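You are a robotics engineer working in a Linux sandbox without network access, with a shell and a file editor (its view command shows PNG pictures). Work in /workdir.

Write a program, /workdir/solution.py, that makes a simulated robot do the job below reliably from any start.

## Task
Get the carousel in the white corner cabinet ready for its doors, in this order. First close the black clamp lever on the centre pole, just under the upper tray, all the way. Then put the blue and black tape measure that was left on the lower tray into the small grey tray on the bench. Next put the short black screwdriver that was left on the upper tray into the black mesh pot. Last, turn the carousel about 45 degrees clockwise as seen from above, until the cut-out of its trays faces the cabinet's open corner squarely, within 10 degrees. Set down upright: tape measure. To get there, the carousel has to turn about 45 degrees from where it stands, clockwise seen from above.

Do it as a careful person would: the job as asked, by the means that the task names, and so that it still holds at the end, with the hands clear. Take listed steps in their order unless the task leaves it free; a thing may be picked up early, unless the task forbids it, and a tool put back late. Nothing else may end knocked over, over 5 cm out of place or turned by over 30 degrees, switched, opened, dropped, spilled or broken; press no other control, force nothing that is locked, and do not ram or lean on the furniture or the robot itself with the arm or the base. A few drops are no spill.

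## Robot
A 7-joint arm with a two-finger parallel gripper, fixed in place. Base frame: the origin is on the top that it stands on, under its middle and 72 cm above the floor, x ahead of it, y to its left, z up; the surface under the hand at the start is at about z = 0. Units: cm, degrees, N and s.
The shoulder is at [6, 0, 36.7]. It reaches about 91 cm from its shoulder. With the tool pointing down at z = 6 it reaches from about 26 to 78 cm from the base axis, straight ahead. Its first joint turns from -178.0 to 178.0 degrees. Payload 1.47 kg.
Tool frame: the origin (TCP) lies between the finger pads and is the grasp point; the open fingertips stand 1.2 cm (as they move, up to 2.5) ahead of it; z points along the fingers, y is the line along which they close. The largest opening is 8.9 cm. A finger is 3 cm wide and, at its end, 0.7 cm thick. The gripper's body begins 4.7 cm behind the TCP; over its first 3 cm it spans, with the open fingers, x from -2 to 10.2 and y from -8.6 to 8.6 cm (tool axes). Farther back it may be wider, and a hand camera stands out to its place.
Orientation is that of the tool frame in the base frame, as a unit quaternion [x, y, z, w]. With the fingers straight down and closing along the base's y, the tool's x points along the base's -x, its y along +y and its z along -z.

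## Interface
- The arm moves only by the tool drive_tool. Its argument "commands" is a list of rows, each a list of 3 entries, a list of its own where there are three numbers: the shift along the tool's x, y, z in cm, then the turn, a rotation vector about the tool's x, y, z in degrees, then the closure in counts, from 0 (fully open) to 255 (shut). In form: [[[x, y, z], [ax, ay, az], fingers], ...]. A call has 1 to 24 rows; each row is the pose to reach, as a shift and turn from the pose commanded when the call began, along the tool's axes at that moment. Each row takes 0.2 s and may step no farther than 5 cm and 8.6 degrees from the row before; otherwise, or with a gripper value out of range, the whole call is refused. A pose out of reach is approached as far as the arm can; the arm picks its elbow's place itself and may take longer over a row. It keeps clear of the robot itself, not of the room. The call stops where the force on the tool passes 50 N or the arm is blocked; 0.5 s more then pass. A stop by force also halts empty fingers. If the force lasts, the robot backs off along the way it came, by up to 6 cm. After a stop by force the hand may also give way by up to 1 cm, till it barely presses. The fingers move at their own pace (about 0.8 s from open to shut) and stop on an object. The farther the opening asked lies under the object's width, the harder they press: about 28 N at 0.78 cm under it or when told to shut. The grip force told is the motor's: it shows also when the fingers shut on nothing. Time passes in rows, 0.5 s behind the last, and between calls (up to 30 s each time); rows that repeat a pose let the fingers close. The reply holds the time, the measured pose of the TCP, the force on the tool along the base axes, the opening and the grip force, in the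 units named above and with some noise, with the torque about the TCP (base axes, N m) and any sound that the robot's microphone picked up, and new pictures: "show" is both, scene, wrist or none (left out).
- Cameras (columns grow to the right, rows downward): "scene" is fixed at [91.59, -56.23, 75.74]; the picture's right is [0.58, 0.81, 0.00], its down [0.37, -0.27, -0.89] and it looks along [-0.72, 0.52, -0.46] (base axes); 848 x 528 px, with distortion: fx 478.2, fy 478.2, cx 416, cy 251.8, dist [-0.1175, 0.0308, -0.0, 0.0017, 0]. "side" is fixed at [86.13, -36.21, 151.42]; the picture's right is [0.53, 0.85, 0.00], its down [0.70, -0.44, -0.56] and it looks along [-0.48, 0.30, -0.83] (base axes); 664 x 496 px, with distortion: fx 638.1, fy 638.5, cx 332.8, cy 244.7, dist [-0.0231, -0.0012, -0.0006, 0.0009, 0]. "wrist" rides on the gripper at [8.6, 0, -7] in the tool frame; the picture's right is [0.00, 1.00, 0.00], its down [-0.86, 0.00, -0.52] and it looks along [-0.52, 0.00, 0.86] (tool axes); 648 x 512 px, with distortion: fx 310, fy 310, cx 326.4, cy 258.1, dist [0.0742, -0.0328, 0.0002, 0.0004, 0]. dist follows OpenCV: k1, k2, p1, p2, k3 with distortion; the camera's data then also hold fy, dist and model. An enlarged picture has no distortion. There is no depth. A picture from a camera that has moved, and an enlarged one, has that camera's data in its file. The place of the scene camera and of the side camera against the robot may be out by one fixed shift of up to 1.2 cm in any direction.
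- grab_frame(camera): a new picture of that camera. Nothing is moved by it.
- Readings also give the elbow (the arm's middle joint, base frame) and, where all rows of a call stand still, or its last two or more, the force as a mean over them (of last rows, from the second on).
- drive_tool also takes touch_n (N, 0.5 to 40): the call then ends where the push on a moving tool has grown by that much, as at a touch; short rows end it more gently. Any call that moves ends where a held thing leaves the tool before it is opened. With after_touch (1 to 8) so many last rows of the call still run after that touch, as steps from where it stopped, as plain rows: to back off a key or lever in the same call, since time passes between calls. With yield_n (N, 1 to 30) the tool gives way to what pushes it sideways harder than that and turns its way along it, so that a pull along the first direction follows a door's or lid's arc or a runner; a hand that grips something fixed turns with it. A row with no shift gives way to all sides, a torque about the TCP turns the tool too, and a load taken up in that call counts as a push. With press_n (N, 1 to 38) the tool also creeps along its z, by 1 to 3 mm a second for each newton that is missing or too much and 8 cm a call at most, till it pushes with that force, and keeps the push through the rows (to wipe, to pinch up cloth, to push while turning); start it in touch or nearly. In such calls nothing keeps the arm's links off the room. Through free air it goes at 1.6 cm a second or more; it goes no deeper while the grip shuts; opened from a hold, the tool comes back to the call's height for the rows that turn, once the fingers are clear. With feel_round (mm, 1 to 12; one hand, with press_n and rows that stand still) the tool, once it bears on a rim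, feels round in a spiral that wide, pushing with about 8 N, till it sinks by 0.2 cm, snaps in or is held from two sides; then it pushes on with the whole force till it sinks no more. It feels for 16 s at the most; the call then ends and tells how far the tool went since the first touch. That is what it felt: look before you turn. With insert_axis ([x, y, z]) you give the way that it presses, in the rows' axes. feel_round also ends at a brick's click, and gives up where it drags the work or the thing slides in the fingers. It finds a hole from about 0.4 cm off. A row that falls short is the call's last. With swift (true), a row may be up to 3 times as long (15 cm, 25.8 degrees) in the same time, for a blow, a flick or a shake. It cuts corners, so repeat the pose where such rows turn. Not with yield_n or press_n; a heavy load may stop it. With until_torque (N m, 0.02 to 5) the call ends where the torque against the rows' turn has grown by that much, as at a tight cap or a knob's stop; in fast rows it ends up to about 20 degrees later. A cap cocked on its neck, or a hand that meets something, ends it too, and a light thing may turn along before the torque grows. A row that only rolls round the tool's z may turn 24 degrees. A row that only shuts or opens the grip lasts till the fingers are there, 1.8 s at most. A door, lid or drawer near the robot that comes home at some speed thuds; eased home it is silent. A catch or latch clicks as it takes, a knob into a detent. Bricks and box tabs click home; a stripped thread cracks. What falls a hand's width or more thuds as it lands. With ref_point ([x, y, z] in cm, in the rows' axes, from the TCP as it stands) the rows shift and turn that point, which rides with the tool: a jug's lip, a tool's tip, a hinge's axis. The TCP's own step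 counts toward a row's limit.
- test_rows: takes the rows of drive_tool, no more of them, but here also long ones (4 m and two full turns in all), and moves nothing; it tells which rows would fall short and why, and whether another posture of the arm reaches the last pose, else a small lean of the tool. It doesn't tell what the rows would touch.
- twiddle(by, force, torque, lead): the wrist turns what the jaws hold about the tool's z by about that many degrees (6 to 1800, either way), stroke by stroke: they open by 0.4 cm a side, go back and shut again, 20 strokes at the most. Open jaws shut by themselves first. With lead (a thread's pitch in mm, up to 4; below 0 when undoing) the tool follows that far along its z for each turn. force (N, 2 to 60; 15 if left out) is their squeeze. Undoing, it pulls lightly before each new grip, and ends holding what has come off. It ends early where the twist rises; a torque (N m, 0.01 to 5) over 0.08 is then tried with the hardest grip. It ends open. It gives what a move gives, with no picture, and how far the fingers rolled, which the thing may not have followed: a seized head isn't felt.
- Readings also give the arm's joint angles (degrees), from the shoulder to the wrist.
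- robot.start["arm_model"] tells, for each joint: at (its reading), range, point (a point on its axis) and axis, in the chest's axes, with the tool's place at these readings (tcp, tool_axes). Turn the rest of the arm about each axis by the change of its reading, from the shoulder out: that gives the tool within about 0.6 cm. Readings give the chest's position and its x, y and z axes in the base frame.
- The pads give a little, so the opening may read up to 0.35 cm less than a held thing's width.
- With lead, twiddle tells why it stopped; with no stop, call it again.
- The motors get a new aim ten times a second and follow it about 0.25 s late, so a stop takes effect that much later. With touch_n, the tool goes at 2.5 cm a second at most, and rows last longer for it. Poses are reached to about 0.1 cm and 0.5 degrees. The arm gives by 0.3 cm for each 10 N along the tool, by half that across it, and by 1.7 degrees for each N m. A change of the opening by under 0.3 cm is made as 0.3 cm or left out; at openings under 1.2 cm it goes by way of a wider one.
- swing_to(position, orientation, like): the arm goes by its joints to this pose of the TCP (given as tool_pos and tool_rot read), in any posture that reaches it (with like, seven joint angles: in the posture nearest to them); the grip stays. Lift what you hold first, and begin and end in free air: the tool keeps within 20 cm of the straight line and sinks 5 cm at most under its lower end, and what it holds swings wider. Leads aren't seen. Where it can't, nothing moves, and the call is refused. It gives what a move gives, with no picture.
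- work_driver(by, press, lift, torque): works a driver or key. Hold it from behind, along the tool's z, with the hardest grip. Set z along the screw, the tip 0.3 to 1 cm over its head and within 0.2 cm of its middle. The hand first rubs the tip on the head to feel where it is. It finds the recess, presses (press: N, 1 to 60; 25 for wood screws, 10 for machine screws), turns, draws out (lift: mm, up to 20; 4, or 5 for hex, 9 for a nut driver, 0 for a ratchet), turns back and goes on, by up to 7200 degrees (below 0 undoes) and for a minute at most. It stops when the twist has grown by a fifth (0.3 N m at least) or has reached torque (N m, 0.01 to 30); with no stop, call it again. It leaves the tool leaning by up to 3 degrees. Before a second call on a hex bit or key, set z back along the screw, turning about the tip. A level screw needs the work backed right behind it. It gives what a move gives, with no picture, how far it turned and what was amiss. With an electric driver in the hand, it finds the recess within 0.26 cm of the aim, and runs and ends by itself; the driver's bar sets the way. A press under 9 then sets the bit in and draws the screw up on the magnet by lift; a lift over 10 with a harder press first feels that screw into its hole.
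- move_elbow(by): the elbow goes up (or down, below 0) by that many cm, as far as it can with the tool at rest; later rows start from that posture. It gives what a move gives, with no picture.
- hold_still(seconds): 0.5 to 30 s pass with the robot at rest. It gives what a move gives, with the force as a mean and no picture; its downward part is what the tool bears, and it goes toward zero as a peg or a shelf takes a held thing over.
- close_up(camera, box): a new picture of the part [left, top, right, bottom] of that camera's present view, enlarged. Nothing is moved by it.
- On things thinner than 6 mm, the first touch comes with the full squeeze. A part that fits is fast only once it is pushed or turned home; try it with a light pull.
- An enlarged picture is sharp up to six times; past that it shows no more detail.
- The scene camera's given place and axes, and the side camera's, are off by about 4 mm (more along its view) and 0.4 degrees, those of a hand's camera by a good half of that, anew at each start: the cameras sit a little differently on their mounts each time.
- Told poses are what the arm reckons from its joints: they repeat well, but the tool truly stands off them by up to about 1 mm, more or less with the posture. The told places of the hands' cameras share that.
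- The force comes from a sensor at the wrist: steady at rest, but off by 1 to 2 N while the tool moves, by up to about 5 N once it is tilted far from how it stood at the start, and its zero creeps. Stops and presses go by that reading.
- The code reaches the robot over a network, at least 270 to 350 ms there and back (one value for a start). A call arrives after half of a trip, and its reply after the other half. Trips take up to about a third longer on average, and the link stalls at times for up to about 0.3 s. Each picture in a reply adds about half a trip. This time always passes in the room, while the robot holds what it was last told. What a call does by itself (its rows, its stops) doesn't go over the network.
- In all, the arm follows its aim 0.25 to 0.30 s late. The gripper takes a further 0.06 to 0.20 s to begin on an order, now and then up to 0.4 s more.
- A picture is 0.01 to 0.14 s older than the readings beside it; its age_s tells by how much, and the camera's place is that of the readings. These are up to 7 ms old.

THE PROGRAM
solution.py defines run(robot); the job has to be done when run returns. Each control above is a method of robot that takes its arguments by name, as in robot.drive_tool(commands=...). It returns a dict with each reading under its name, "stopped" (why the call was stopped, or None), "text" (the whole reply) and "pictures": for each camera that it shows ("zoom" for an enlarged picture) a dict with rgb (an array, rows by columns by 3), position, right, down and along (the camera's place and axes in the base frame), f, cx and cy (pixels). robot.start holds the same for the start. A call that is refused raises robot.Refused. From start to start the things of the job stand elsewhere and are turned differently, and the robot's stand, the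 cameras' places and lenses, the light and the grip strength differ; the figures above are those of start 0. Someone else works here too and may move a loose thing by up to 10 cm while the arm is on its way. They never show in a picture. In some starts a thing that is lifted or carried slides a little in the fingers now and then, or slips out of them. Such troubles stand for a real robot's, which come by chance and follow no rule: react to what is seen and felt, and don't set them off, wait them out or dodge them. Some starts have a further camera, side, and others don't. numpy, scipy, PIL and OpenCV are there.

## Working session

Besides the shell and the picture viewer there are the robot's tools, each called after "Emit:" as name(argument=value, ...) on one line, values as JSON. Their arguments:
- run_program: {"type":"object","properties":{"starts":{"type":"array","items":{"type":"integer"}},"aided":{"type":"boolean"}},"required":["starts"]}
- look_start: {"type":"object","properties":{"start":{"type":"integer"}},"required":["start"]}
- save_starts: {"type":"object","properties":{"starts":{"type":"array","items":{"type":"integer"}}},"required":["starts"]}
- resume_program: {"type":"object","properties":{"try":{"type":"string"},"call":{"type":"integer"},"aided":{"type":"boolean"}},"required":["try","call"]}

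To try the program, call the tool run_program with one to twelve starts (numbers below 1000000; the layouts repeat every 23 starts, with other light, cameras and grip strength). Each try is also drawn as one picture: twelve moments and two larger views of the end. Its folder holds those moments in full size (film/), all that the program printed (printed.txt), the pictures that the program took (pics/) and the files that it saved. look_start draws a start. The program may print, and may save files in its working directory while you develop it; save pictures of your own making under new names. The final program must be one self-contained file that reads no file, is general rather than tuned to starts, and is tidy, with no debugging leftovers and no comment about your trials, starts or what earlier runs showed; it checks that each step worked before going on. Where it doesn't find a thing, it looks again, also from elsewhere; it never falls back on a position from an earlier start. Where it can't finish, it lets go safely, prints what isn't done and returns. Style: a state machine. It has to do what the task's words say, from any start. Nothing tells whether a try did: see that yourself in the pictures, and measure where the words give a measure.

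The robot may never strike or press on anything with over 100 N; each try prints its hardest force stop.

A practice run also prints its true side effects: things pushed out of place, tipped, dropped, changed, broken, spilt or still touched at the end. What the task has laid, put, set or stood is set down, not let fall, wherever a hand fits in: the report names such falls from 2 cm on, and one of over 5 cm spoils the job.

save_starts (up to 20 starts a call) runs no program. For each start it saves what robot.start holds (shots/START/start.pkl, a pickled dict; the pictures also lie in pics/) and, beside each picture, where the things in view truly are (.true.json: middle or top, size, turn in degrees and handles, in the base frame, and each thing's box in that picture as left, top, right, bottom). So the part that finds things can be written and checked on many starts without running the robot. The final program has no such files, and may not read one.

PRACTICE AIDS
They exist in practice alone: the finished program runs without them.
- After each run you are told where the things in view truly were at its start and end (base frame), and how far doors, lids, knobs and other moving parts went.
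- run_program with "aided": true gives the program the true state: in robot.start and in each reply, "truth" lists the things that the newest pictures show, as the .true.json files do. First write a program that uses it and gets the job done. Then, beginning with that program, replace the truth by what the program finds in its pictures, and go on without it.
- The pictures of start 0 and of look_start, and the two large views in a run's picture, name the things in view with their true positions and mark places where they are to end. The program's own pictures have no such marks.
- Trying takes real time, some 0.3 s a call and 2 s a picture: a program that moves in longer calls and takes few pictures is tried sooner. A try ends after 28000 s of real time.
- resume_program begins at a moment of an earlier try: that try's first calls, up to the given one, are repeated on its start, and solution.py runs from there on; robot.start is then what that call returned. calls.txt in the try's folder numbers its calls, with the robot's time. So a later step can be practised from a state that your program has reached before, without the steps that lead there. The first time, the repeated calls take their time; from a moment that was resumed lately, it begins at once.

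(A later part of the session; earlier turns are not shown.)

```bash
cd /workdir && ls src dev | head -100 && wc -l src/*.py && cat dev/mk.sh
```

```text
dev:
aid.py
aid0.py
dbg.py
drop.py
e1.py
e2.py
e3.py
e4.py
e5.py
e6.py
e7.py
e8.py
e9.py
ed.py
fake.py
g1.py
g10.py
g11.py
g12.py
g13.py
g14.py
g15.py
g2.py
g3.py
g4.py
g5.py
g6.py
g7.py
g8.py
g9.py
held.pkl
kin.py
lay.py
lib.py
log.pkl
m1.py
m2.py
m3.py
mk.sh
mk0.sh
mounts.pkl
moves.pkl
paths.pkl
plot.py
pots.pkl
probe.py
run.py
rundrop.py
runpot.py
s1.py
s2.py
s3.py
s4.py
s5.py
s6.py
sheet.py
src_016
src_017
src_021
src_025
src_026
sw.pkl
t1.py
tapes.pkl
trays.pkl
u.py
v1.py
v10.py
v11.py
v12.py
v13.py
v14.py
v15.py
v16.py
v17.py
v18.py
v19.py
v2.py
v20.py
v21.py
v22.py
v23.py
v24.py
v25.py
v26.py
v27.py
v28.py
v29.py
v3.py
v4.py
v5.py
v6.py
v7.py
v8.py
v9.py
w1.py
w10.py
w2.py
w3.py
  130 src/a_geom.py
  129 src/b_shapes.py
  396 src/c_plan.py
  461 src/d_vision.py
  143 src/e_motion.py
  222 src/f_work.py
  230 src/g_eyes.py
  232 src/h_job.py
 1943 total
#!/bin/bash
cd /workdir; cat src/[a-h]*.py dev/dbg.py dev/$1 > solution.py
```

```bash
cd /workdir && cat src/a_geom.py src/b_shapes.py
```

```text
"""Get the corner cabinet's carousel ready for its doors.

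A state machine closes the clamp lever, moves the tape measure to the grey tray and the
screwdriver to the mesh pot, and turns the carousel square. The program knows the shapes of
the things and of the arm; where they are it finds in its pictures. Units: cm, degrees, N.
"""
import itertools
from collections import Counter, namedtuple
from functools import cached_property

import cv2
import numpy as np
from scipy.optimize import least_squares, minimize
from scipy.spatial.transform import Rotation

X, Y, Z = np.eye(3)


# ---------------------------------------------------------------- geometry

def unit(v):
    v = np.asarray(v, float)
    return v / np.linalg.norm(v, axis=-1, keepdims=True)


def rot(axis, degrees):
    """Rotation matrix about an axis, or a stack of them for an array of angles."""
    x, y, z = unit(axis)
    k = np.array([[0, -z, y], [z, 0, -x], [-y, x, 0]])
    a = np.radians(degrees)[..., None, None]
    return np.eye(3) + np.sin(a) * k + (1 - np.cos(a)) * (k @ k)


def heading(degrees):
    a = np.radians(degrees)
    return np.stack([np.cos(a), np.sin(a), np.zeros_like(a)], -1)


def bearing(v):
    return np.degrees(np.arctan2(v[1], v[0]))


def wrap(degrees, period=360):
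    return (degrees + period / 2) % period - period / 2


def frame(origin, axes=np.eye(3)):
    pose = np.eye(4)
    pose[:3, :3], pose[:3, 3] = axes, origin
    return pose


def flat_frame(x, y, yaw, z=0.0):
    return frame([x, y, z], rot(Z, yaw))


def tool_frame(tcp, along, closing):
    """Tool pose whose fingers point along one direction and close along another."""
    z = unit(along)
    y = unit(closing - z * (closing @ z))
    return frame(tcp, np.column_stack([np.cross(y, z), y, z]))


def shifted(pose, by):
    return frame(pose[:3, 3] + by, pose[:3, :3])


def backed_off(pose, by):
    return shifted(pose, -by * pose[:3, 2])


def moved_in_plane(pose, moves, plane):
    """The pose after each move: a turn about the z axis of the plane's frame, and shifts along its x and y."""
    steps = np.tile(np.eye(4), (len(moves), 1, 1))
    steps[:, :3, :3], steps[:, :2, 3] = rot(Z, moves[:, 2]), moves[:, :2]
    return plane @ steps @ np.linalg.inv(plane) @ pose


def to_base(pose, points):
    return np.asarray(points, float) @ pose[:3, :3].T + pose[:3, 3]


def to_local(pose, points):
    return (np.asarray(points, float) - pose[:3, 3]) @ pose[:3, :3]


def offset(a, b):
    """Shift and rotation vector that lead from pose a to pose b, in a's axes."""
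    step = np.linalg.inv(a) @ b
    return step[:3, 3], Rotation.from_matrix(step[:3, :3]).as_rotvec(degrees=True)


def alike(a, b):
    shift, spin = offset(a, b)
    return np.linalg.norm(shift) < 1.5 and np.linalg.norm(spin) < 12


def between(a, b, step=1.5, turn=5.0):
    """Poses along the straight way from a to b, without a."""
    shift, spin = offset(a, b)
    n = int(np.ceil(max(np.linalg.norm(shift) / step, np.linalg.norm(spin) / turn, 1)))
    return [a @ frame(shift * t, Rotation.from_rotvec(spin * t, degrees=True).as_matrix())
            for t in np.arange(1, n + 1) / n]


def arc(radius, first, last, count, z=0.0):
    return radius * heading(np.linspace(first, last, count)) + z * Z


def beyond(*excess):
    """Signed distance to a solid from the amounts by which each of its sides is passed."""
    outside = np.sqrt(sum(np.maximum(e, 0) ** 2 for e in excess))
    return outside + np.minimum(np.maximum.reduce(excess), 0)


def box_distance(p, low, high):
    return beyond(*[np.maximum(low[i] - p[..., i], p[..., i] - high[i]) for i in range(3)])


def post_distance(p, x, y, radius, low, high):
    return beyond(np.hypot(p[..., 0] - x, p[..., 1] - y) - radius,
                  np.maximum(low - p[..., 2], p[..., 2] - high))


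def rod_distance(p, a, b, radius):
    a, b = np.asarray(a, float), np.asarray(b, float)
    t = np.clip((p - a) @ (b - a) / ((b - a) @ (b - a)), 0, 1)
    return np.linalg.norm(p - a - t[..., None] * (b - a), axis=-1) - radius


# ---------------------------------------------------------------- shapes
# Cabinet frame: origin on the bench under the pole, x out through the open corner.
# Carousel frame: the same origin, x through the middle of the trays' cut-out.

LOWER_TRAY, UPPER_TRAY = 9.4, 40.9
TRAY_DEPTH, TRAY_LIP = 2.3, 1.2
RAIL_RADIUS, RAIL_HEIGHT, RAIL_EDGE = 40.25, 4.3, 7.8
RIB_RADII, RIB_END = np.arange(9.0, 37.1, 3.5), 49.7
POLE_RADIUS, TURN_TO_MAKE = 1.25, 45.0
PANEL_INNER, PANEL_OUTER, PANEL_FRONT, PANEL_BACK, PANEL_TOP = 42.1, 44.0, 9.5, -46.8, 85.5
LEVER_BEARING, LEVER_PIVOT, LEVER_TRAVEL = -93.0, np.array([7.4, 34.6]), 70.0
LEVER_SPINE = np.array([[7.6, 34.6], [8.1, 31.3], [10.3, 28.2], [13.9, 26.9]])
BIN_HALF, BIN_HEIGHT, BIN_FLOOR = np.array([5.2, 7.2]), 4.6, 0.3
POT_RADIUS, POT_HEIGHT, POT_FLOOR = 4.0, 9.8, 0.6
STAND_TOP = 10.0
STAND_LOW, STAND_HIGH, MAST = (-14, -13.2, 0), (14, 21.2, STAND_TOP), (-9.5, 16.5)

# Along the bench's edges, from the pole: its front edge, and room kept for the doors and tools.
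BENCH_EDGE, DOOR_TOP, CLUTTER_TOP = 77.2, 5.8, 6.5
BENCH = (-50, -50, 0), (BENCH_EDGE, 150, 0)
LEVELS = UPPER_TRAY, STAND_TOP, LOWER_TRAY, DOOR_TOP, 0.0
DOOR_SIDES, DOOR_ENDS = ((-16.4, 14.3), (19.5, 49.8)), (55.8, 130.0)
BENCH_CLUTTER = [((-17, 55, 0), (50.5, 137, DOOR_TOP)), ((26, 55, 0), (34, 62, 11)), ((-1, 55, 0), (7, 62, 11)),
                 ((39.3, 38, 0), (44.5, 47.4, 4.6)), ((40.2, 21, 0), (47, 39, 5)), ((-60, 44, 0), (-17, 140, 10))]


def rail_outline():
    """The rail round a carousel tray, in the carousel frame."""
    edge = [(2.7, 2.7), (4.2, 2.3), (7.5, 2.6), (20, RAIL_EDGE), (35, RAIL_EDGE), (37.3, 7.1), (39.2, 5.2)]
    half = np.column_stack([edge, np.zeros(len(edge))]) @ rot(Z, -45).T
    half = np.vstack([half, arc(RAIL_RADIUS, -41.7, -180, 56)])
    return np.vstack([half, half[-2:0:-1] * [1, -1, 1]])


def rail_distance_map(reach=60, cell=0.1):
    size = int(2 * reach / cell) + 1
    inside = np.zeros((size, size), np.uint8)
    cv2.fillPoly(inside, [np.round((rail_outline()[:, :2] + reach) / cell).astype(np.int32)], 1)
    table = cell * (cv2.distanceTransform(1 - inside, cv2.DIST_L2, 5)
                    - cv2.distanceTransform(inside, cv2.DIST_L2, 5))

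    def look_up(p):
        i = np.clip((p[..., :2] + reach) / cell + 0.5, 0, size - 1).astype(int)
        return table[i[..., 1], i[..., 0]]
    return look_up


outside_rail = rail_distance_map()


def lever_points(points, opening):
    """Points (radius, height) of the open lever at another opening, in the carousel frame."""
    a = np.radians(LEVER_TRAVEL - opening)
    turn = np.array([[np.cos(a), np.sin(a)], [-np.sin(a), np.cos(a)]])
    r, z = np.moveaxis((np.asarray(points) - LEVER_PIVOT) @ turn.T + LEVER_PIVOT, -1, 0)
    return r[..., None] * heading(LEVER_BEARING) + z[..., None] * Z


def tape_distance(p):
    face = np.where(p[..., 2] > 0, np.hypot(p[..., 0], p[..., 2]) - 3.6,
                    beyond(np.abs(p[..., 0]) - 3.6, -3.35 - p[..., 2]))
    return beyond(face, np.abs(p[..., 1]) - 1.75)


def driver_distance(p):
    return np.minimum(rod_distance(p, (-3.0, 0, 0), (-1.0, 0, 0), 1.8), rod_distance(p, (0, 0, 0), (4.4, 0, 0), 0.3))


def pot_distance(p):
    return beyond(np.abs(np.hypot(p[..., 0], p[..., 1]) - POT_RADIUS) - 0.2, p[..., 2] - POT_HEIGHT)


def bin_distance(p):
    flare = 0.1 * np.clip(BIN_HEIGHT - p[..., 2], 0, BIN_HEIGHT)
    wall = beyond(np.abs(p[..., 0]) - BIN_HALF[0] + flare, np.abs(p[..., 1]) - BIN_HALF[1] + flare)
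    return beyond(np.abs(wall) - 0.15, p[..., 2] - BIN_HEIGHT)


SOLIDS = {"tape": tape_distance, "driver": driver_distance, "pot": pot_distance, "bin": bin_distance}
TAPE_HALF_HEIGHT, DRIVER_TIP, HANDLE_WIDTH = 3.35, 4.8, 3.5
# How the tape measure can rest, with the height of its middle: upright, on either side, on its back or its front.
TAPE_STANCES = [(np.eye(3), TAPE_HALF_HEIGHT), (rot(X, 90), 1.8), (rot(X, -90), 1.8),
                (rot(Y, -98), 3.55), (rot(Y, 90), 3.5)]
DRIVER_REST = frame(1.33 * Z, rot(Y, 6.6))
LOAD_BALLS = {
    "tape": np.array([(x, 0, z, 1.6) for x in (-2, 0, 2) for z in (-1.75, 0)] + [(-1, 0, 1.6, 1.6), (1.2, 0, 1.6, 1.7)]
                     + [(x, y, -3.05, 0.3) for x in (-3.3, 3.3) for y in (-1.25, 1.25)]),
    "driver": np.array([(-3.0, 0, 0, 1.8), (-2, 0, 0, 1.7), (-0.7, 0, 0, 1.4), (1.6, 0, 0, 0.3), (3, 0, 0, 0.3),
                        (4.5, 0, 0, 0.3)])}


# Balls that cover the arm's links, with all joints at zero: link, x, y, z, radius.
LINK_BALLS = np.array([
    (0, 6, 0, 14, 5.0), (0, 6, 0, 19, 4.8), (0, 6, 0, 24, 4.8), (0, 6, 0, 29, 4.9),
    (0, 6, -1, 36, 5.1), (0, 6, 3, 36.7, 5.0),
    (1, 6, 7.3, 36.7, 5.4), (1, 6, 7.3, 42, 5.3), (1, 6, 7.3, 47, 5.2), (1, 6, 0, 47, 4.9),
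    (1, 6, 0, 52, 4.6), (1, 6, 0, 56, 4.5),
    (2, 6.8, 0, 60, 4.5), (2, 9, 1, 63.5, 4.5), (2, 11.25, 1.5, 66, 4.8), (2, 11.25, -3, 66, 4.4),
    (3, 11.25, -7.3, 66, 4.7), (3, 7.4, -7.2, 70, 4.2), (3, 3.5, -6.6, 74, 4.6), (3, 3.5, -3, 74, 4.3),
    (3, 3.5, 0.3, 74, 4.6), (3, 3.5, 0, 79, 4.4), (3, 3.5, 0, 83, 4.4),
    (4, 3.5, -0.5, 86.5, 4.4), (4, 3.5, -4.5, 90.5, 3.9), (4, 3.5, -6.6, 95, 3.7),
    (4, 3.5, -6.2, 100.25, 4.4), (4, 3.5, -2.5, 100.25, 4.1),
    (5, 3.5, 0.3, 100.25, 4.3), (5, -0.4, 0, 100.6, 4.1), (5, -4.2, 0, 100.3, 4.4), (5, -3.6, 0, 104.5, 4.2)])

# Balls that cover the gripper's body and what is mounted on it, in the tool frame.
BODY_BALLS = np.array(
    [(0, 0, -16.5, 4.0), (0, -4.4, -16.5, 1.4), (-4.2, 0, -8.8, 1.9), (-4.2, 0, -10.8, 1.9),
     (9.3, 0, -8.2, 2.4), (6.2, 0, -10.6, 1.3)]
    + [(0, y, -13, 3.8) for y in (-1.2, 1.2)] + [(0, y, -9.7, 3.2) for y in (-2.1, 2.1)]
    + [(x, y, -6.3, 1.9) for x in (-0.9, 0.9) for y in (-3.5, -1.2, 1.2, 3.5)])
# The fingers' largest opening, and how far the middle of their pads stands ahead of the TCP.
FULL_OPENING, PADS = 8.89, 0.9


def finger_reach(opening):
    """How far the fingertips stand ahead of the TCP."""
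    return np.interp(opening, [0, 3.7, 6.0, 7.5, FULL_OPENING], [2.5, 2.4, 2.1, 1.7, 1.2])


def finger_balls(opening):
    half, tip = opening / 2, finger_reach(opening)
    knee = [np.interp(opening, [0, 3.7, FULL_OPENING], v) for v in ([4.3, 6.0, 7.8], [-4.4, -5.0, -6.8])]
    balls = [(x, half + 0.33, tip - back, 0.4) for x in (-1.25, 1.25) for back in (0.35, 1.5, 2.6, 3.7)]
    balls += [(0, half + 0.33, tip - 0.35, 0.4), (0, half + 0.6, tip - 1.4, 0.8), (0, half + 0.6, tip - 2.9, 0.8)]
    balls += [(x, half + 0.9, tip - 4.6, 0.9) for x in (-0.7, 0.7)]
    balls += [(0, half + 2.4, tip - 6.0, 1.2), (0, *knee, 1.2)]
    return np.vstack([balls, np.array(balls) * [1, -1, 1, 1]])
```

```bash
cd /workdir && cat src/c_plan.py
```

```text
# ---------------------------------------------------------------- planning

class Room:
    """What the arm has to keep clear of. Things are named so that a step can leave some out."""

    def __init__(self):
        self.cabinet = None
        self.turn = 0.0
        self.lever_opening = LEVER_TRAVEL
        self.things = {}

    @property
    def carousel(self):
        return self.cabinet @ flat_frame(0, 0, self.turn)

    def over_bench(self, points):
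        """How far points lie inside the bench's front edge."""
        return BENCH_EDGE - to_local(self.cabinet, points) @ heading(-45)

    def has_surface(self, level, points):
        """Whether there is something to rest on at this level, above or below the points."""
        if level in (LOWER_TRAY, UPPER_TRAY):
            return outside_rail(to_local(self.carousel, points)) < 0
        if level == STAND_TOP:
            return box_distance(points * [1, 1, 0], STAND_LOW, STAND_HIGH) <= 0
        along = to_local(self.cabinet, points * [1, 1, 0]) @ rot(Z, -45)
        if level == DOOR_TOP:
            return box_distance(along, *BENCH_CLUTTER[0]) <= 0
        return box_distance(along, *BENCH) <= 0

    def level_under(self, point):
        """Height of the surface at or under a point; that of the bench where there is none."""
        return next((level for level in LEVELS if level < point[2] + 0.5 and self.has_surface(level, point)), 0.0)

    def distance(self, points, without=()):
        c = to_local(self.cabinet, points)
        mirrored = np.stack([c[..., 0], np.abs(c[..., 1]), c[..., 2]], -1) @ rot(Z, -45)
        bench = c @ rot(Z, -45)
        parts = [
            c[..., 2],
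            box_distance(points, STAND_LOW, STAND_HIGH),
            post_distance(points, *MAST, 3.0, 0, 92),
            post_distance(points, MAST[0] + 4, MAST[1] - 1, 8.0, 76, 92),
            box_distance(mirrored, (PANEL_BACK, PANEL_INNER, 0), (PANEL_FRONT, PANEL_OUTER, PANEL_TOP)),
            box_distance(mirrored, (PANEL_BACK, -3, 82), (PANEL_FRONT, PANEL_OUTER, PANEL_TOP)),
            box_distance(mirrored, (PANEL_BACK, -3, 0), (PANEL_FRONT, PANEL_OUTER, 2.5)),
            post_distance(c, 0, 0, 27, 77.5, PANEL_TOP),
            post_distance(c, 0, 0, 3.2, 70, PANEL_TOP)]
        parts += [box_distance(bench, low, high) for low, high in BENCH_CLUTTER]
        if "hub" not in without:
            parts += [post_distance(c, 0, 0, POLE_RADIUS + 0.1, 0, PANEL_TOP),
                      post_distance(c, 0, 0, 3.6, 29, 39), post_distance(c, 0, 0, 6.0, 32, 39),
                      post_distance(c, 0, 0, 8.6, 34, 39)]
        t = to_local(self.carousel, points)
        out, z = outside_rail(t), t[..., 2]
        for level in (LOWER_TRAY, UPPER_TRAY):
            parts += [beyond(out - TRAY_LIP, np.maximum(level - TRAY_DEPTH - z, z - level)),
                      beyond(np.abs(out), np.maximum(level - z, z - level - RAIL_HEIGHT)) - 0.35]
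        if "lever" not in without:
            spine = lever_points(LEVER_SPINE, self.lever_opening)
            parts += [rod_distance(t, a, b, 1.0) for a, b in zip(spine, spine[1:])]
        parts += [SOLIDS[name](to_local(pose, points)) for name, pose in self.things.items() if name not in without]
        return np.minimum.reduce(parts)


class Arm:
    """Kinematics, from the robot's own arm model. All methods take stacks of postures."""

    def __init__(self, start):
        model = start["arm_model"]
        points, axes = np.array(model["point"], float), unit(model["axis"])
        tcp, tool = np.array(model["tcp"], float), np.array(model["tool_axes"], float).T
        for i in range(7):
            back = rot(axes[i], -model["at"][i])
            points[i + 1:] = (points[i + 1:] - points[i]) @ back.T + points[i]
            axes[i + 1:] = axes[i + 1:] @ back.T
            tcp, tool = back @ (tcp - points[i]) + points[i], back @ tool
        chest = np.array(start["chest position"], float)
        self.points, self.axes = points + chest, axes
        self.tool = frame(tcp + chest, Rotation.from_matrix(tool).as_matrix())
        self.low, self.high = np.array(model["range"], float).T + [[4], [-4]]

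    def links(self, q):
        q = np.atleast_2d(q)
        joints = np.tile(np.eye(4), (7, len(q), 1, 1))
        for i in range(7):
            turn = rot(self.axes[i], q[:, i])
            joints[i, :, :3, :3], joints[i, :, :3, 3] = turn, self.points[i] - turn @ self.points[i]
            if i:
                joints[i] = joints[i - 1] @ joints[i]
        return joints

    def pose(self, q):
        return self.links(q)[6] @ self.tool

    def elbow_rise(self, links):
        """How far the elbow stands above the mean height of shoulder and wrist."""
        shoulder, elbow, wrist = (links[i, :, 2, :3] @ self.points[i] + links[i, :, 2, 3] for i in (0, 3, 6))
        return elbow - (shoulder + wrist) / 2

    def jacobian(self, links):
        """For each joint, the tool's shift and (weighted) turn per radian."""
        tcp = (links[6] @ self.tool)[:, None, :3, 3]
        axes = np.einsum("knij,kj->nki", links[..., :3, :3], self.axes)
        at = np.einsum("knij,kj->nki", links[..., :3, :3], self.points) + links[..., :3, 3].transpose(1, 0, 2)
        return np.concatenate([np.cross(axes, tcp - at), 25 * axes], 2)

    def self_motion(self, q):
        """The way in which the joints can move while the tool stands still."""
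        return np.linalg.svd(self.jacobian(self.links(q)))[0][:, :, 6]

    def reach(self, poses, seeds, rounds=40):
        """Postures near the seeds that reach the poses, and which of them do."""
        q = np.array(np.atleast_2d(seeds), float)
        poses = np.broadcast_to(poses, (len(q), 4, 4))
        left = np.arange(len(q))
        for _ in range(rounds):
            links = self.links(q[left])
            tool, goal, jacobian = links[6] @ self.tool, poses[left], self.jacobian(links)
            spin = Rotation.from_matrix(goal[:, :3, :3] @ tool[:, :3, :3].transpose(0, 2, 1)).as_rotvec()
            error = np.hstack([goal[:, :3, 3] - tool[:, :3, 3], 25 * spin])
            size = np.linalg.norm(error, axis=1)
            normal = jacobian.transpose(0, 2, 1) @ jacobian + (0.5 + size)[:, None, None] * np.eye(6)
            step = np.degrees(jacobian @ np.linalg.solve(normal, error[..., None]))[..., 0]
            step *= np.minimum(1, 30 / (np.abs(step).max(1, keepdims=True) + 1e-9))
            q[left] = np.clip(q[left] + step, self.low, self.high)
            left = left[size > 0.03]
            if not len(left):
                break
        reached = np.ones(len(q), bool)
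        reached[left] = False
        return q, reached


class Planner:
    """Finds postures and joint paths that keep the arm, the hand and its load in free air."""

    ARM_MARGIN, BODY_MARGIN, ELBOW_RISE, SAG = 1.5, 0.5, 3.5, 2.2
    JOINT_WEIGHT = np.array([1.2, 1.2, 1.0, 1.0, 0.6, 0.6, 0.3])

    def __init__(self, arm, room):
        self.arm, self.room = arm, room
        self.random = np.random.default_rng(0)
        self.link = LINK_BALLS[:, 0].astype(int)
        z = LINK_BALLS[:, 3]
        self.folding = np.nonzero((self.link[:, None] <= 1) & (z[None] > 78) & (z[None] - z[:, None] > 33))

    def hand_balls(self, opening, load):
        body = BODY_BALLS + [0, 0, 0, self.BODY_MARGIN]
        return np.vstack([body, finger_balls(opening)] + ([] if load is None else [load]))

    def hand_gaps(self, poses, opening, load=None, without=()):
        balls, poses = self.hand_balls(opening, load), np.asarray(poses)
        points = balls[:, :3] @ poses[..., :3, :3].swapaxes(-1, -2) + poses[..., None, :3, 3]
        return self.room.distance(points, without) - balls[:, 3]

    def link_points(self, links):
        own = links[self.link]
        return (np.einsum("knij,kj->kni", own[..., :3, :3], LINK_BALLS[:, 1:4]) + own[..., :3, 3]).swapaxes(0, 1)

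    def apart(self, a, b):
        """How far the arm's links lie from each other in two postures."""
        return np.linalg.norm(np.subtract(*self.link_points(self.arm.links([a, b]))), axis=1).max()

    def arm_gaps(self, links, opening, load=None):
        """Room left round the links, and between the robot's own parts."""
        points = self.link_points(links)
        radius, moving, inner = LINK_BALLS[:, 4], self.link > 0, self.link <= 3
        gaps = [self.room.distance(points[:, moving]) - radius[moving] - self.ARM_MARGIN]
        i, j = self.folding
        gaps.append(np.linalg.norm(points[:, i] - points[:, j], axis=-1) - radius[i] - radius[j] - 1.0)
        tool = links[6] @ self.arm.tool
        balls = self.hand_balls(opening, load)
        balls = balls[(balls[:, 3] > 0.7) & (balls[:, 2] > -12)]
        local = (points[:, inner] - tool[:, None, :3, 3]) @ tool[:, :3, :3]
        square = (local ** 2).sum(-1)[..., None] + (balls[:, :3] ** 2).sum(-1) - 2 * local @ balls[:, :3].T
        gaps.append((np.sqrt(np.maximum(square, 0)) - balls[:, 3]).min(-1) - radius[inner] - 1.5)
        return np.hstack(gaps)

    def elbow_gap(self, links):
        """A swing only ends with the elbow up."""
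        return 2 * (self.arm.elbow_rise(links) - self.ELBOW_RISE)

    def gaps(self, q, opening, load=None):
        """The gaps of postures on the move, by kind. A load stays over the bench and has room to slide down."""
        links = self.arm.links(q)
        tool, balls = links[6] @ self.arm.tool, self.hand_balls(opening, load)
        lowest = (tool[:, 2, :3] @ balls[:, :3].T + tool[:, 2, 3:] - balls[:, 3]).min(1, keepdims=True)
        gaps = [self.arm_gaps(links, opening, load), self.hand_gaps(tool, opening, load), lowest - CLUTTER_TOP,
                self.elbow_gap(links)[:, None]]
        if load is not None:
            sagged = load[:, :3] @ tool[:, :3, :3].swapaxes(1, 2) + tool[:, None, :3, 3] - self.SAG * Z
            gaps += [self.room.distance(sagged) - load[:, 3], self.room.over_bench(tool[:, None, :3, 3]) - 2]
        return gaps

    def hand_clearance(self, poses, opening, load=None, without=()):
        return self.hand_gaps(poses, opening, load, without).min(-1)

    def arm_clearance(self, q, opening, load=None):
        return self.arm_gaps(self.arm.links(q), opening, load).min(1)

    def effort(self, a, b):
        return np.linalg.norm((a - b) * self.JOINT_WEIGHT, axis=-1)

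    def follow(self, q, courses, opening, load=None):
        """Drive postures along their courses as the arm would: first and last postures, and the least clearance."""
        passed, least = [], np.full(len(q), np.inf)
        for poses in np.swapaxes(courses, 0, 1):
            after, reached = self.arm.reach(poses, q, 10)
            limits = np.minimum(after - self.arm.low, self.arm.high - after).min(1) / 2 - 0.5
            least = np.minimum.reduce([least, self.arm_clearance(after, opening, load), limits])
            least[~reached | (np.abs(after - q).max(1) > 30)] = -99
            passed.append(q := after)
        return passed[0], passed[-1], np.minimum(least, self.elbow_gap(self.arm.links(passed[0])))

    def ease(self, q, courses, opening, load):
        """Like follow, but where room is short the elbow is first moved to a better place."""
        first, last, room = self.follow(q, courses, opening, load)
        for step in (24, 24, 12, 6, 3):
            tight = np.nonzero((room < 2) & (room > -step / 2))[0]
            tight = tight[np.argsort(-room[tight])[:100]]
            if len(tight):
                move = step * self.arm.self_motion(first[tight])
                for seeds in (first[tight] + move, first[tight] - move):
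                    tried = self.follow(seeds, courses[tight], opening, load)
                    better = tried[2] > room[tight]
                    for best, new in zip((first, last, room), tried):
                        best[tight[better]] = new[better]
        return first, last, room

    def ranked(self, courses, merits, near, opening, load=None, least=0.0):
        """Ways to drive the courses (rows of tool poses), best first: course index, first and last posture."""
        courses, merits, ways = np.asarray(courses), np.asarray(merits), []
        order = np.argsort(-merits)
        for batch in np.split(order, range(32, len(order), 32))[:12] if len(order) else []:
            index = np.repeat(batch, max(24, 500 // len(batch)))
            q, good = self.postures(courses[index, 0], near)
            if good.any():
                first, last, room = self.ease(q[good], courses[index[good]], opening, load)
                worth = merits[index[good]] + 1.5 * np.minimum(room, 2) - self.effort(first, near) / 50
                ways += [way[1:] for way in zip(room, worth, index[good], first, last) if way[0] > least]
            if len({way[1] for way in ways}) >= 8:
                break
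        distinct = []
        for _, i, first, last in sorted(ways, key=lambda way: -way[0]):
            if len(distinct) < 12 and all(i != j or self.effort(first, q) > 40 for j, q, _ in distinct):
                distinct.append((i, first, last))
        return distinct

    def within_reach(self, poses, near, opening):
        """For each pose, whether the arm can stand there in free air."""
        q, good = self.postures(np.repeat(poses, 6, axis=0), near)
        good[good] = (self.arm_clearance(q[good], opening) > 0.5) & (self.elbow_gap(self.arm.links(q[good])) > 0)
        return good.reshape(-1, 6).any(1)

    def postures(self, poses, near):
        """A posture for each pose, from a random start or from near a given posture, and which of them are sound."""
        wrist = poses[:, :3, 3] - 24 * poses[:, :3, 2] - self.arm.points[0]
        seeds = self.random.uniform([-80, -30, -110, 30, -170, -80, -170], [70, 100, 120, 160, 170, 150, 170],
                                    (len(poses), 7))
        seeds[:, 0] += bearing(wrist.T)
        some = len(seeds[::6])
        seeds[::6] = near + self.random.normal(0, 1, (some, 7)) * self.random.uniform(0, 25, (some, 1))
        q, good = self.arm.reach(poses, np.clip(seeds, self.arm.low, self.arm.high))
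        return q, good & (np.abs(q[:, 0]) < 150) & (np.abs(q[:, 2]) < 150) & (q[:, 1] > -60) & (q[:, 3] > 22)


class PathSearch:
    """Looks for joint waypoints from a posture to any of some goals: first a free way, then a roomy one."""

    LEAST, COMFORT, SPACING = 0.5, 3.0, 3.5

    def __init__(self, planner, start, goals, opening, load):
        self.effort, self.random, self.arm = planner.effort, planner.random, planner.arm
        self.weight = planner.JOINT_WEIGHT
        self.gaps = lambda q: np.hstack(planner.gaps(q, opening, load))
        self.least_gaps = lambda q: np.array([kind.min(1) for kind in planner.gaps(q, opening, load)])
        self.ends = np.array([start, *goals], float)
        self.spare = self.least_gaps(self.ends)[:, None] - 0.1

    def slack(self, q, margin):
        """Clearance beyond a margin. For each kind of gap, the margin tapers towards an end where that gap is tight."""
        needed = np.minimum(margin, (self.spare + 0.04 * self.effort(q[:, None], self.ends)).min(2))
        return (self.least_gaps(q) - needed).min(0)

    def line(self, a, b):
        return np.linspace(a, b, int(self.effort(a, b) / 1.2) + 3)[1:]

    def is_free(self, a, b, margin):
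        line = self.line(a, b)
        return self.slack(line[::4], margin).min() >= 0 and self.slack(line, margin).min() >= 0

    def find(self, rounds):
        for goal in self.ends[1:5]:
            if self.is_free(self.ends[0], goal, self.COMFORT - 0.5):
                return [self.ends[0], goal]
        way = self.connect(rounds)
        if way is None:
            return None
        way = self.straighten(way, np.full(len(way), self.LEAST))
        band = self.relax(way)
        if band is None:
            return way
        return self.straighten(band, np.minimum(0.8 * self.gaps(band).min(1), self.COMFORT - 0.6))

    def crawl(self, q, target, steps):
        """Go towards a target, sliding along what is in the way. Returns the postures passed."""
        passed = []
        for _ in range(steps):
            line = self.line(q, target)[:40]
            free = np.append(self.slack(line, self.LEAST) >= 0, False).argmin()
            if free > 2 or free == len(line):
                q = line[free - 1]
            else:
                towards = unit((target - q) * self.weight)
                moves = 3.0 * unit(towards + self.random.normal(0, 0.8, (30, 7))) / self.weight
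                tries = np.clip(q + moves, self.arm.low, self.arm.high)
                slack = self.slack(np.vstack([tries, (q + tries) / 2]), self.LEAST).reshape(2, -1).min(0)
                gain = self.effort(q, target) - self.effort(tries, target)
                gain = np.where(slack >= 0, gain + 2 * np.minimum(slack, 0.8), -9)
                if gain.max() < 0.8:
                    break
                q = tries[gain.argmax()]
            passed.append(q)
            if self.effort(q, target) < 1e-6:
                break
        return passed

    def connect(self, rounds):
        """Grow random trees from the start and from the goals until they meet."""
        nodes = [[self.ends[0]], list(self.ends[1:])]
        parents = [[None] * len(roots) for roots in nodes]

        def grow(side, target, steps):
            i = int(np.argmin(self.effort(np.array(nodes[side]), target)))
            for q in self.crawl(nodes[side][i], target, steps):
                nodes[side].append(q)
                parents[side].append(i)
                i = len(nodes[side]) - 1
            return i

        def branch(side, i):
            while i is not None:
                yield nodes[side][i]
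                i = parents[side][i]

        for k in range(rounds):
            side, tips = k % 2, [0, 0]
            middle = self.ends[0] + self.random.uniform() * (self.random.choice(self.ends[1:]) - self.ends[0])
            target = middle + self.random.normal(0, self.random.uniform(0, 20 + k), 7)
            tips[side] = grow(side, np.clip(target, self.arm.low, self.arm.high), 10)
            tips[1 - side] = grow(1 - side, nodes[side][tips[side]], 25)
            if self.effort(nodes[0][tips[0]], nodes[1][tips[1]]) < 1e-6:
                return list(branch(0, tips[0]))[::-1] + list(branch(1, tips[1]))[1:]
        return None

    def straighten(self, way, margins):
        """Leave out the waypoints that are not needed to keep the margins."""
        short, i = [way[0]], 0
        while i < len(way) - 1:
            for j in range(len(way) - 1, i, -1):
                line = self.line(way[i], way[j])
                needed = np.interp(np.linspace(i, j, len(line) + 1)[1:], np.arange(len(way)), margins)
                if j == i + 1 or all(self.slack(line[::n], needed[::n]).min() >= 0 for n in (6, 1)):
                    break
            short.append(way[j])
            i = j
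        return short

    def relax(self, way):
        """Treat the way as an elastic band that obstacles push away; returns its roomiest free state."""
        probes = np.vstack([np.zeros(7), 0.3 * np.diag(1 / self.weight)])
        band, best, least_cost = np.array(way), None, np.inf
        for _ in range(45):
            along = np.append(0, np.cumsum(self.effort(band[1:], band[:-1])))
            even = np.linspace(0, along[-1], int(along[-1] / self.SPACING) + 3)
            band = np.column_stack([np.interp(even, along, joint) for joint in band.T])
            room = self.gaps(band).min(1)
            cost = len(band) + (np.maximum(self.COMFORT - room, 0) ** 2).sum()
            if cost < least_cost and self.slack((band[1:] + band[:-1]) / 2, self.LEAST - 0.2).min() >= 0:
                best, least_cost = band.copy(), cost
            tension = np.clip(0.2 * room[1:-1, None] - 0.1, 0.02, 0.5)
            band[1:-1] += tension * (band[2:] + band[:-2] - 2 * band[1:-1])
            tight = 1 + np.nonzero(room[1:-1] < self.COMFORT)[0]
            if len(tight):
                gaps = self.gaps((band[tight, None] + probes).reshape(-1, 7)).reshape(len(tight), 8, -1)
                soft = -0.3 * np.log(np.exp(-gaps / 0.3).sum(-1))
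                slope = (soft[:, 1:] - soft[:, :1]) / 0.3
                tangent = unit((band[tight + 1] - band[tight - 1]) * self.weight)
                slope -= tangent * (slope * tangent).sum(1, keepdims=True)
                push = np.clip(0.15 * (self.COMFORT - room[tight, None]), 0, 0.3)
                step = slope * push / ((slope ** 2).sum(1, keepdims=True) + 0.05) / self.weight
                band[tight] = np.clip(band[tight] + step, self.arm.low, self.arm.high)
        return best
```

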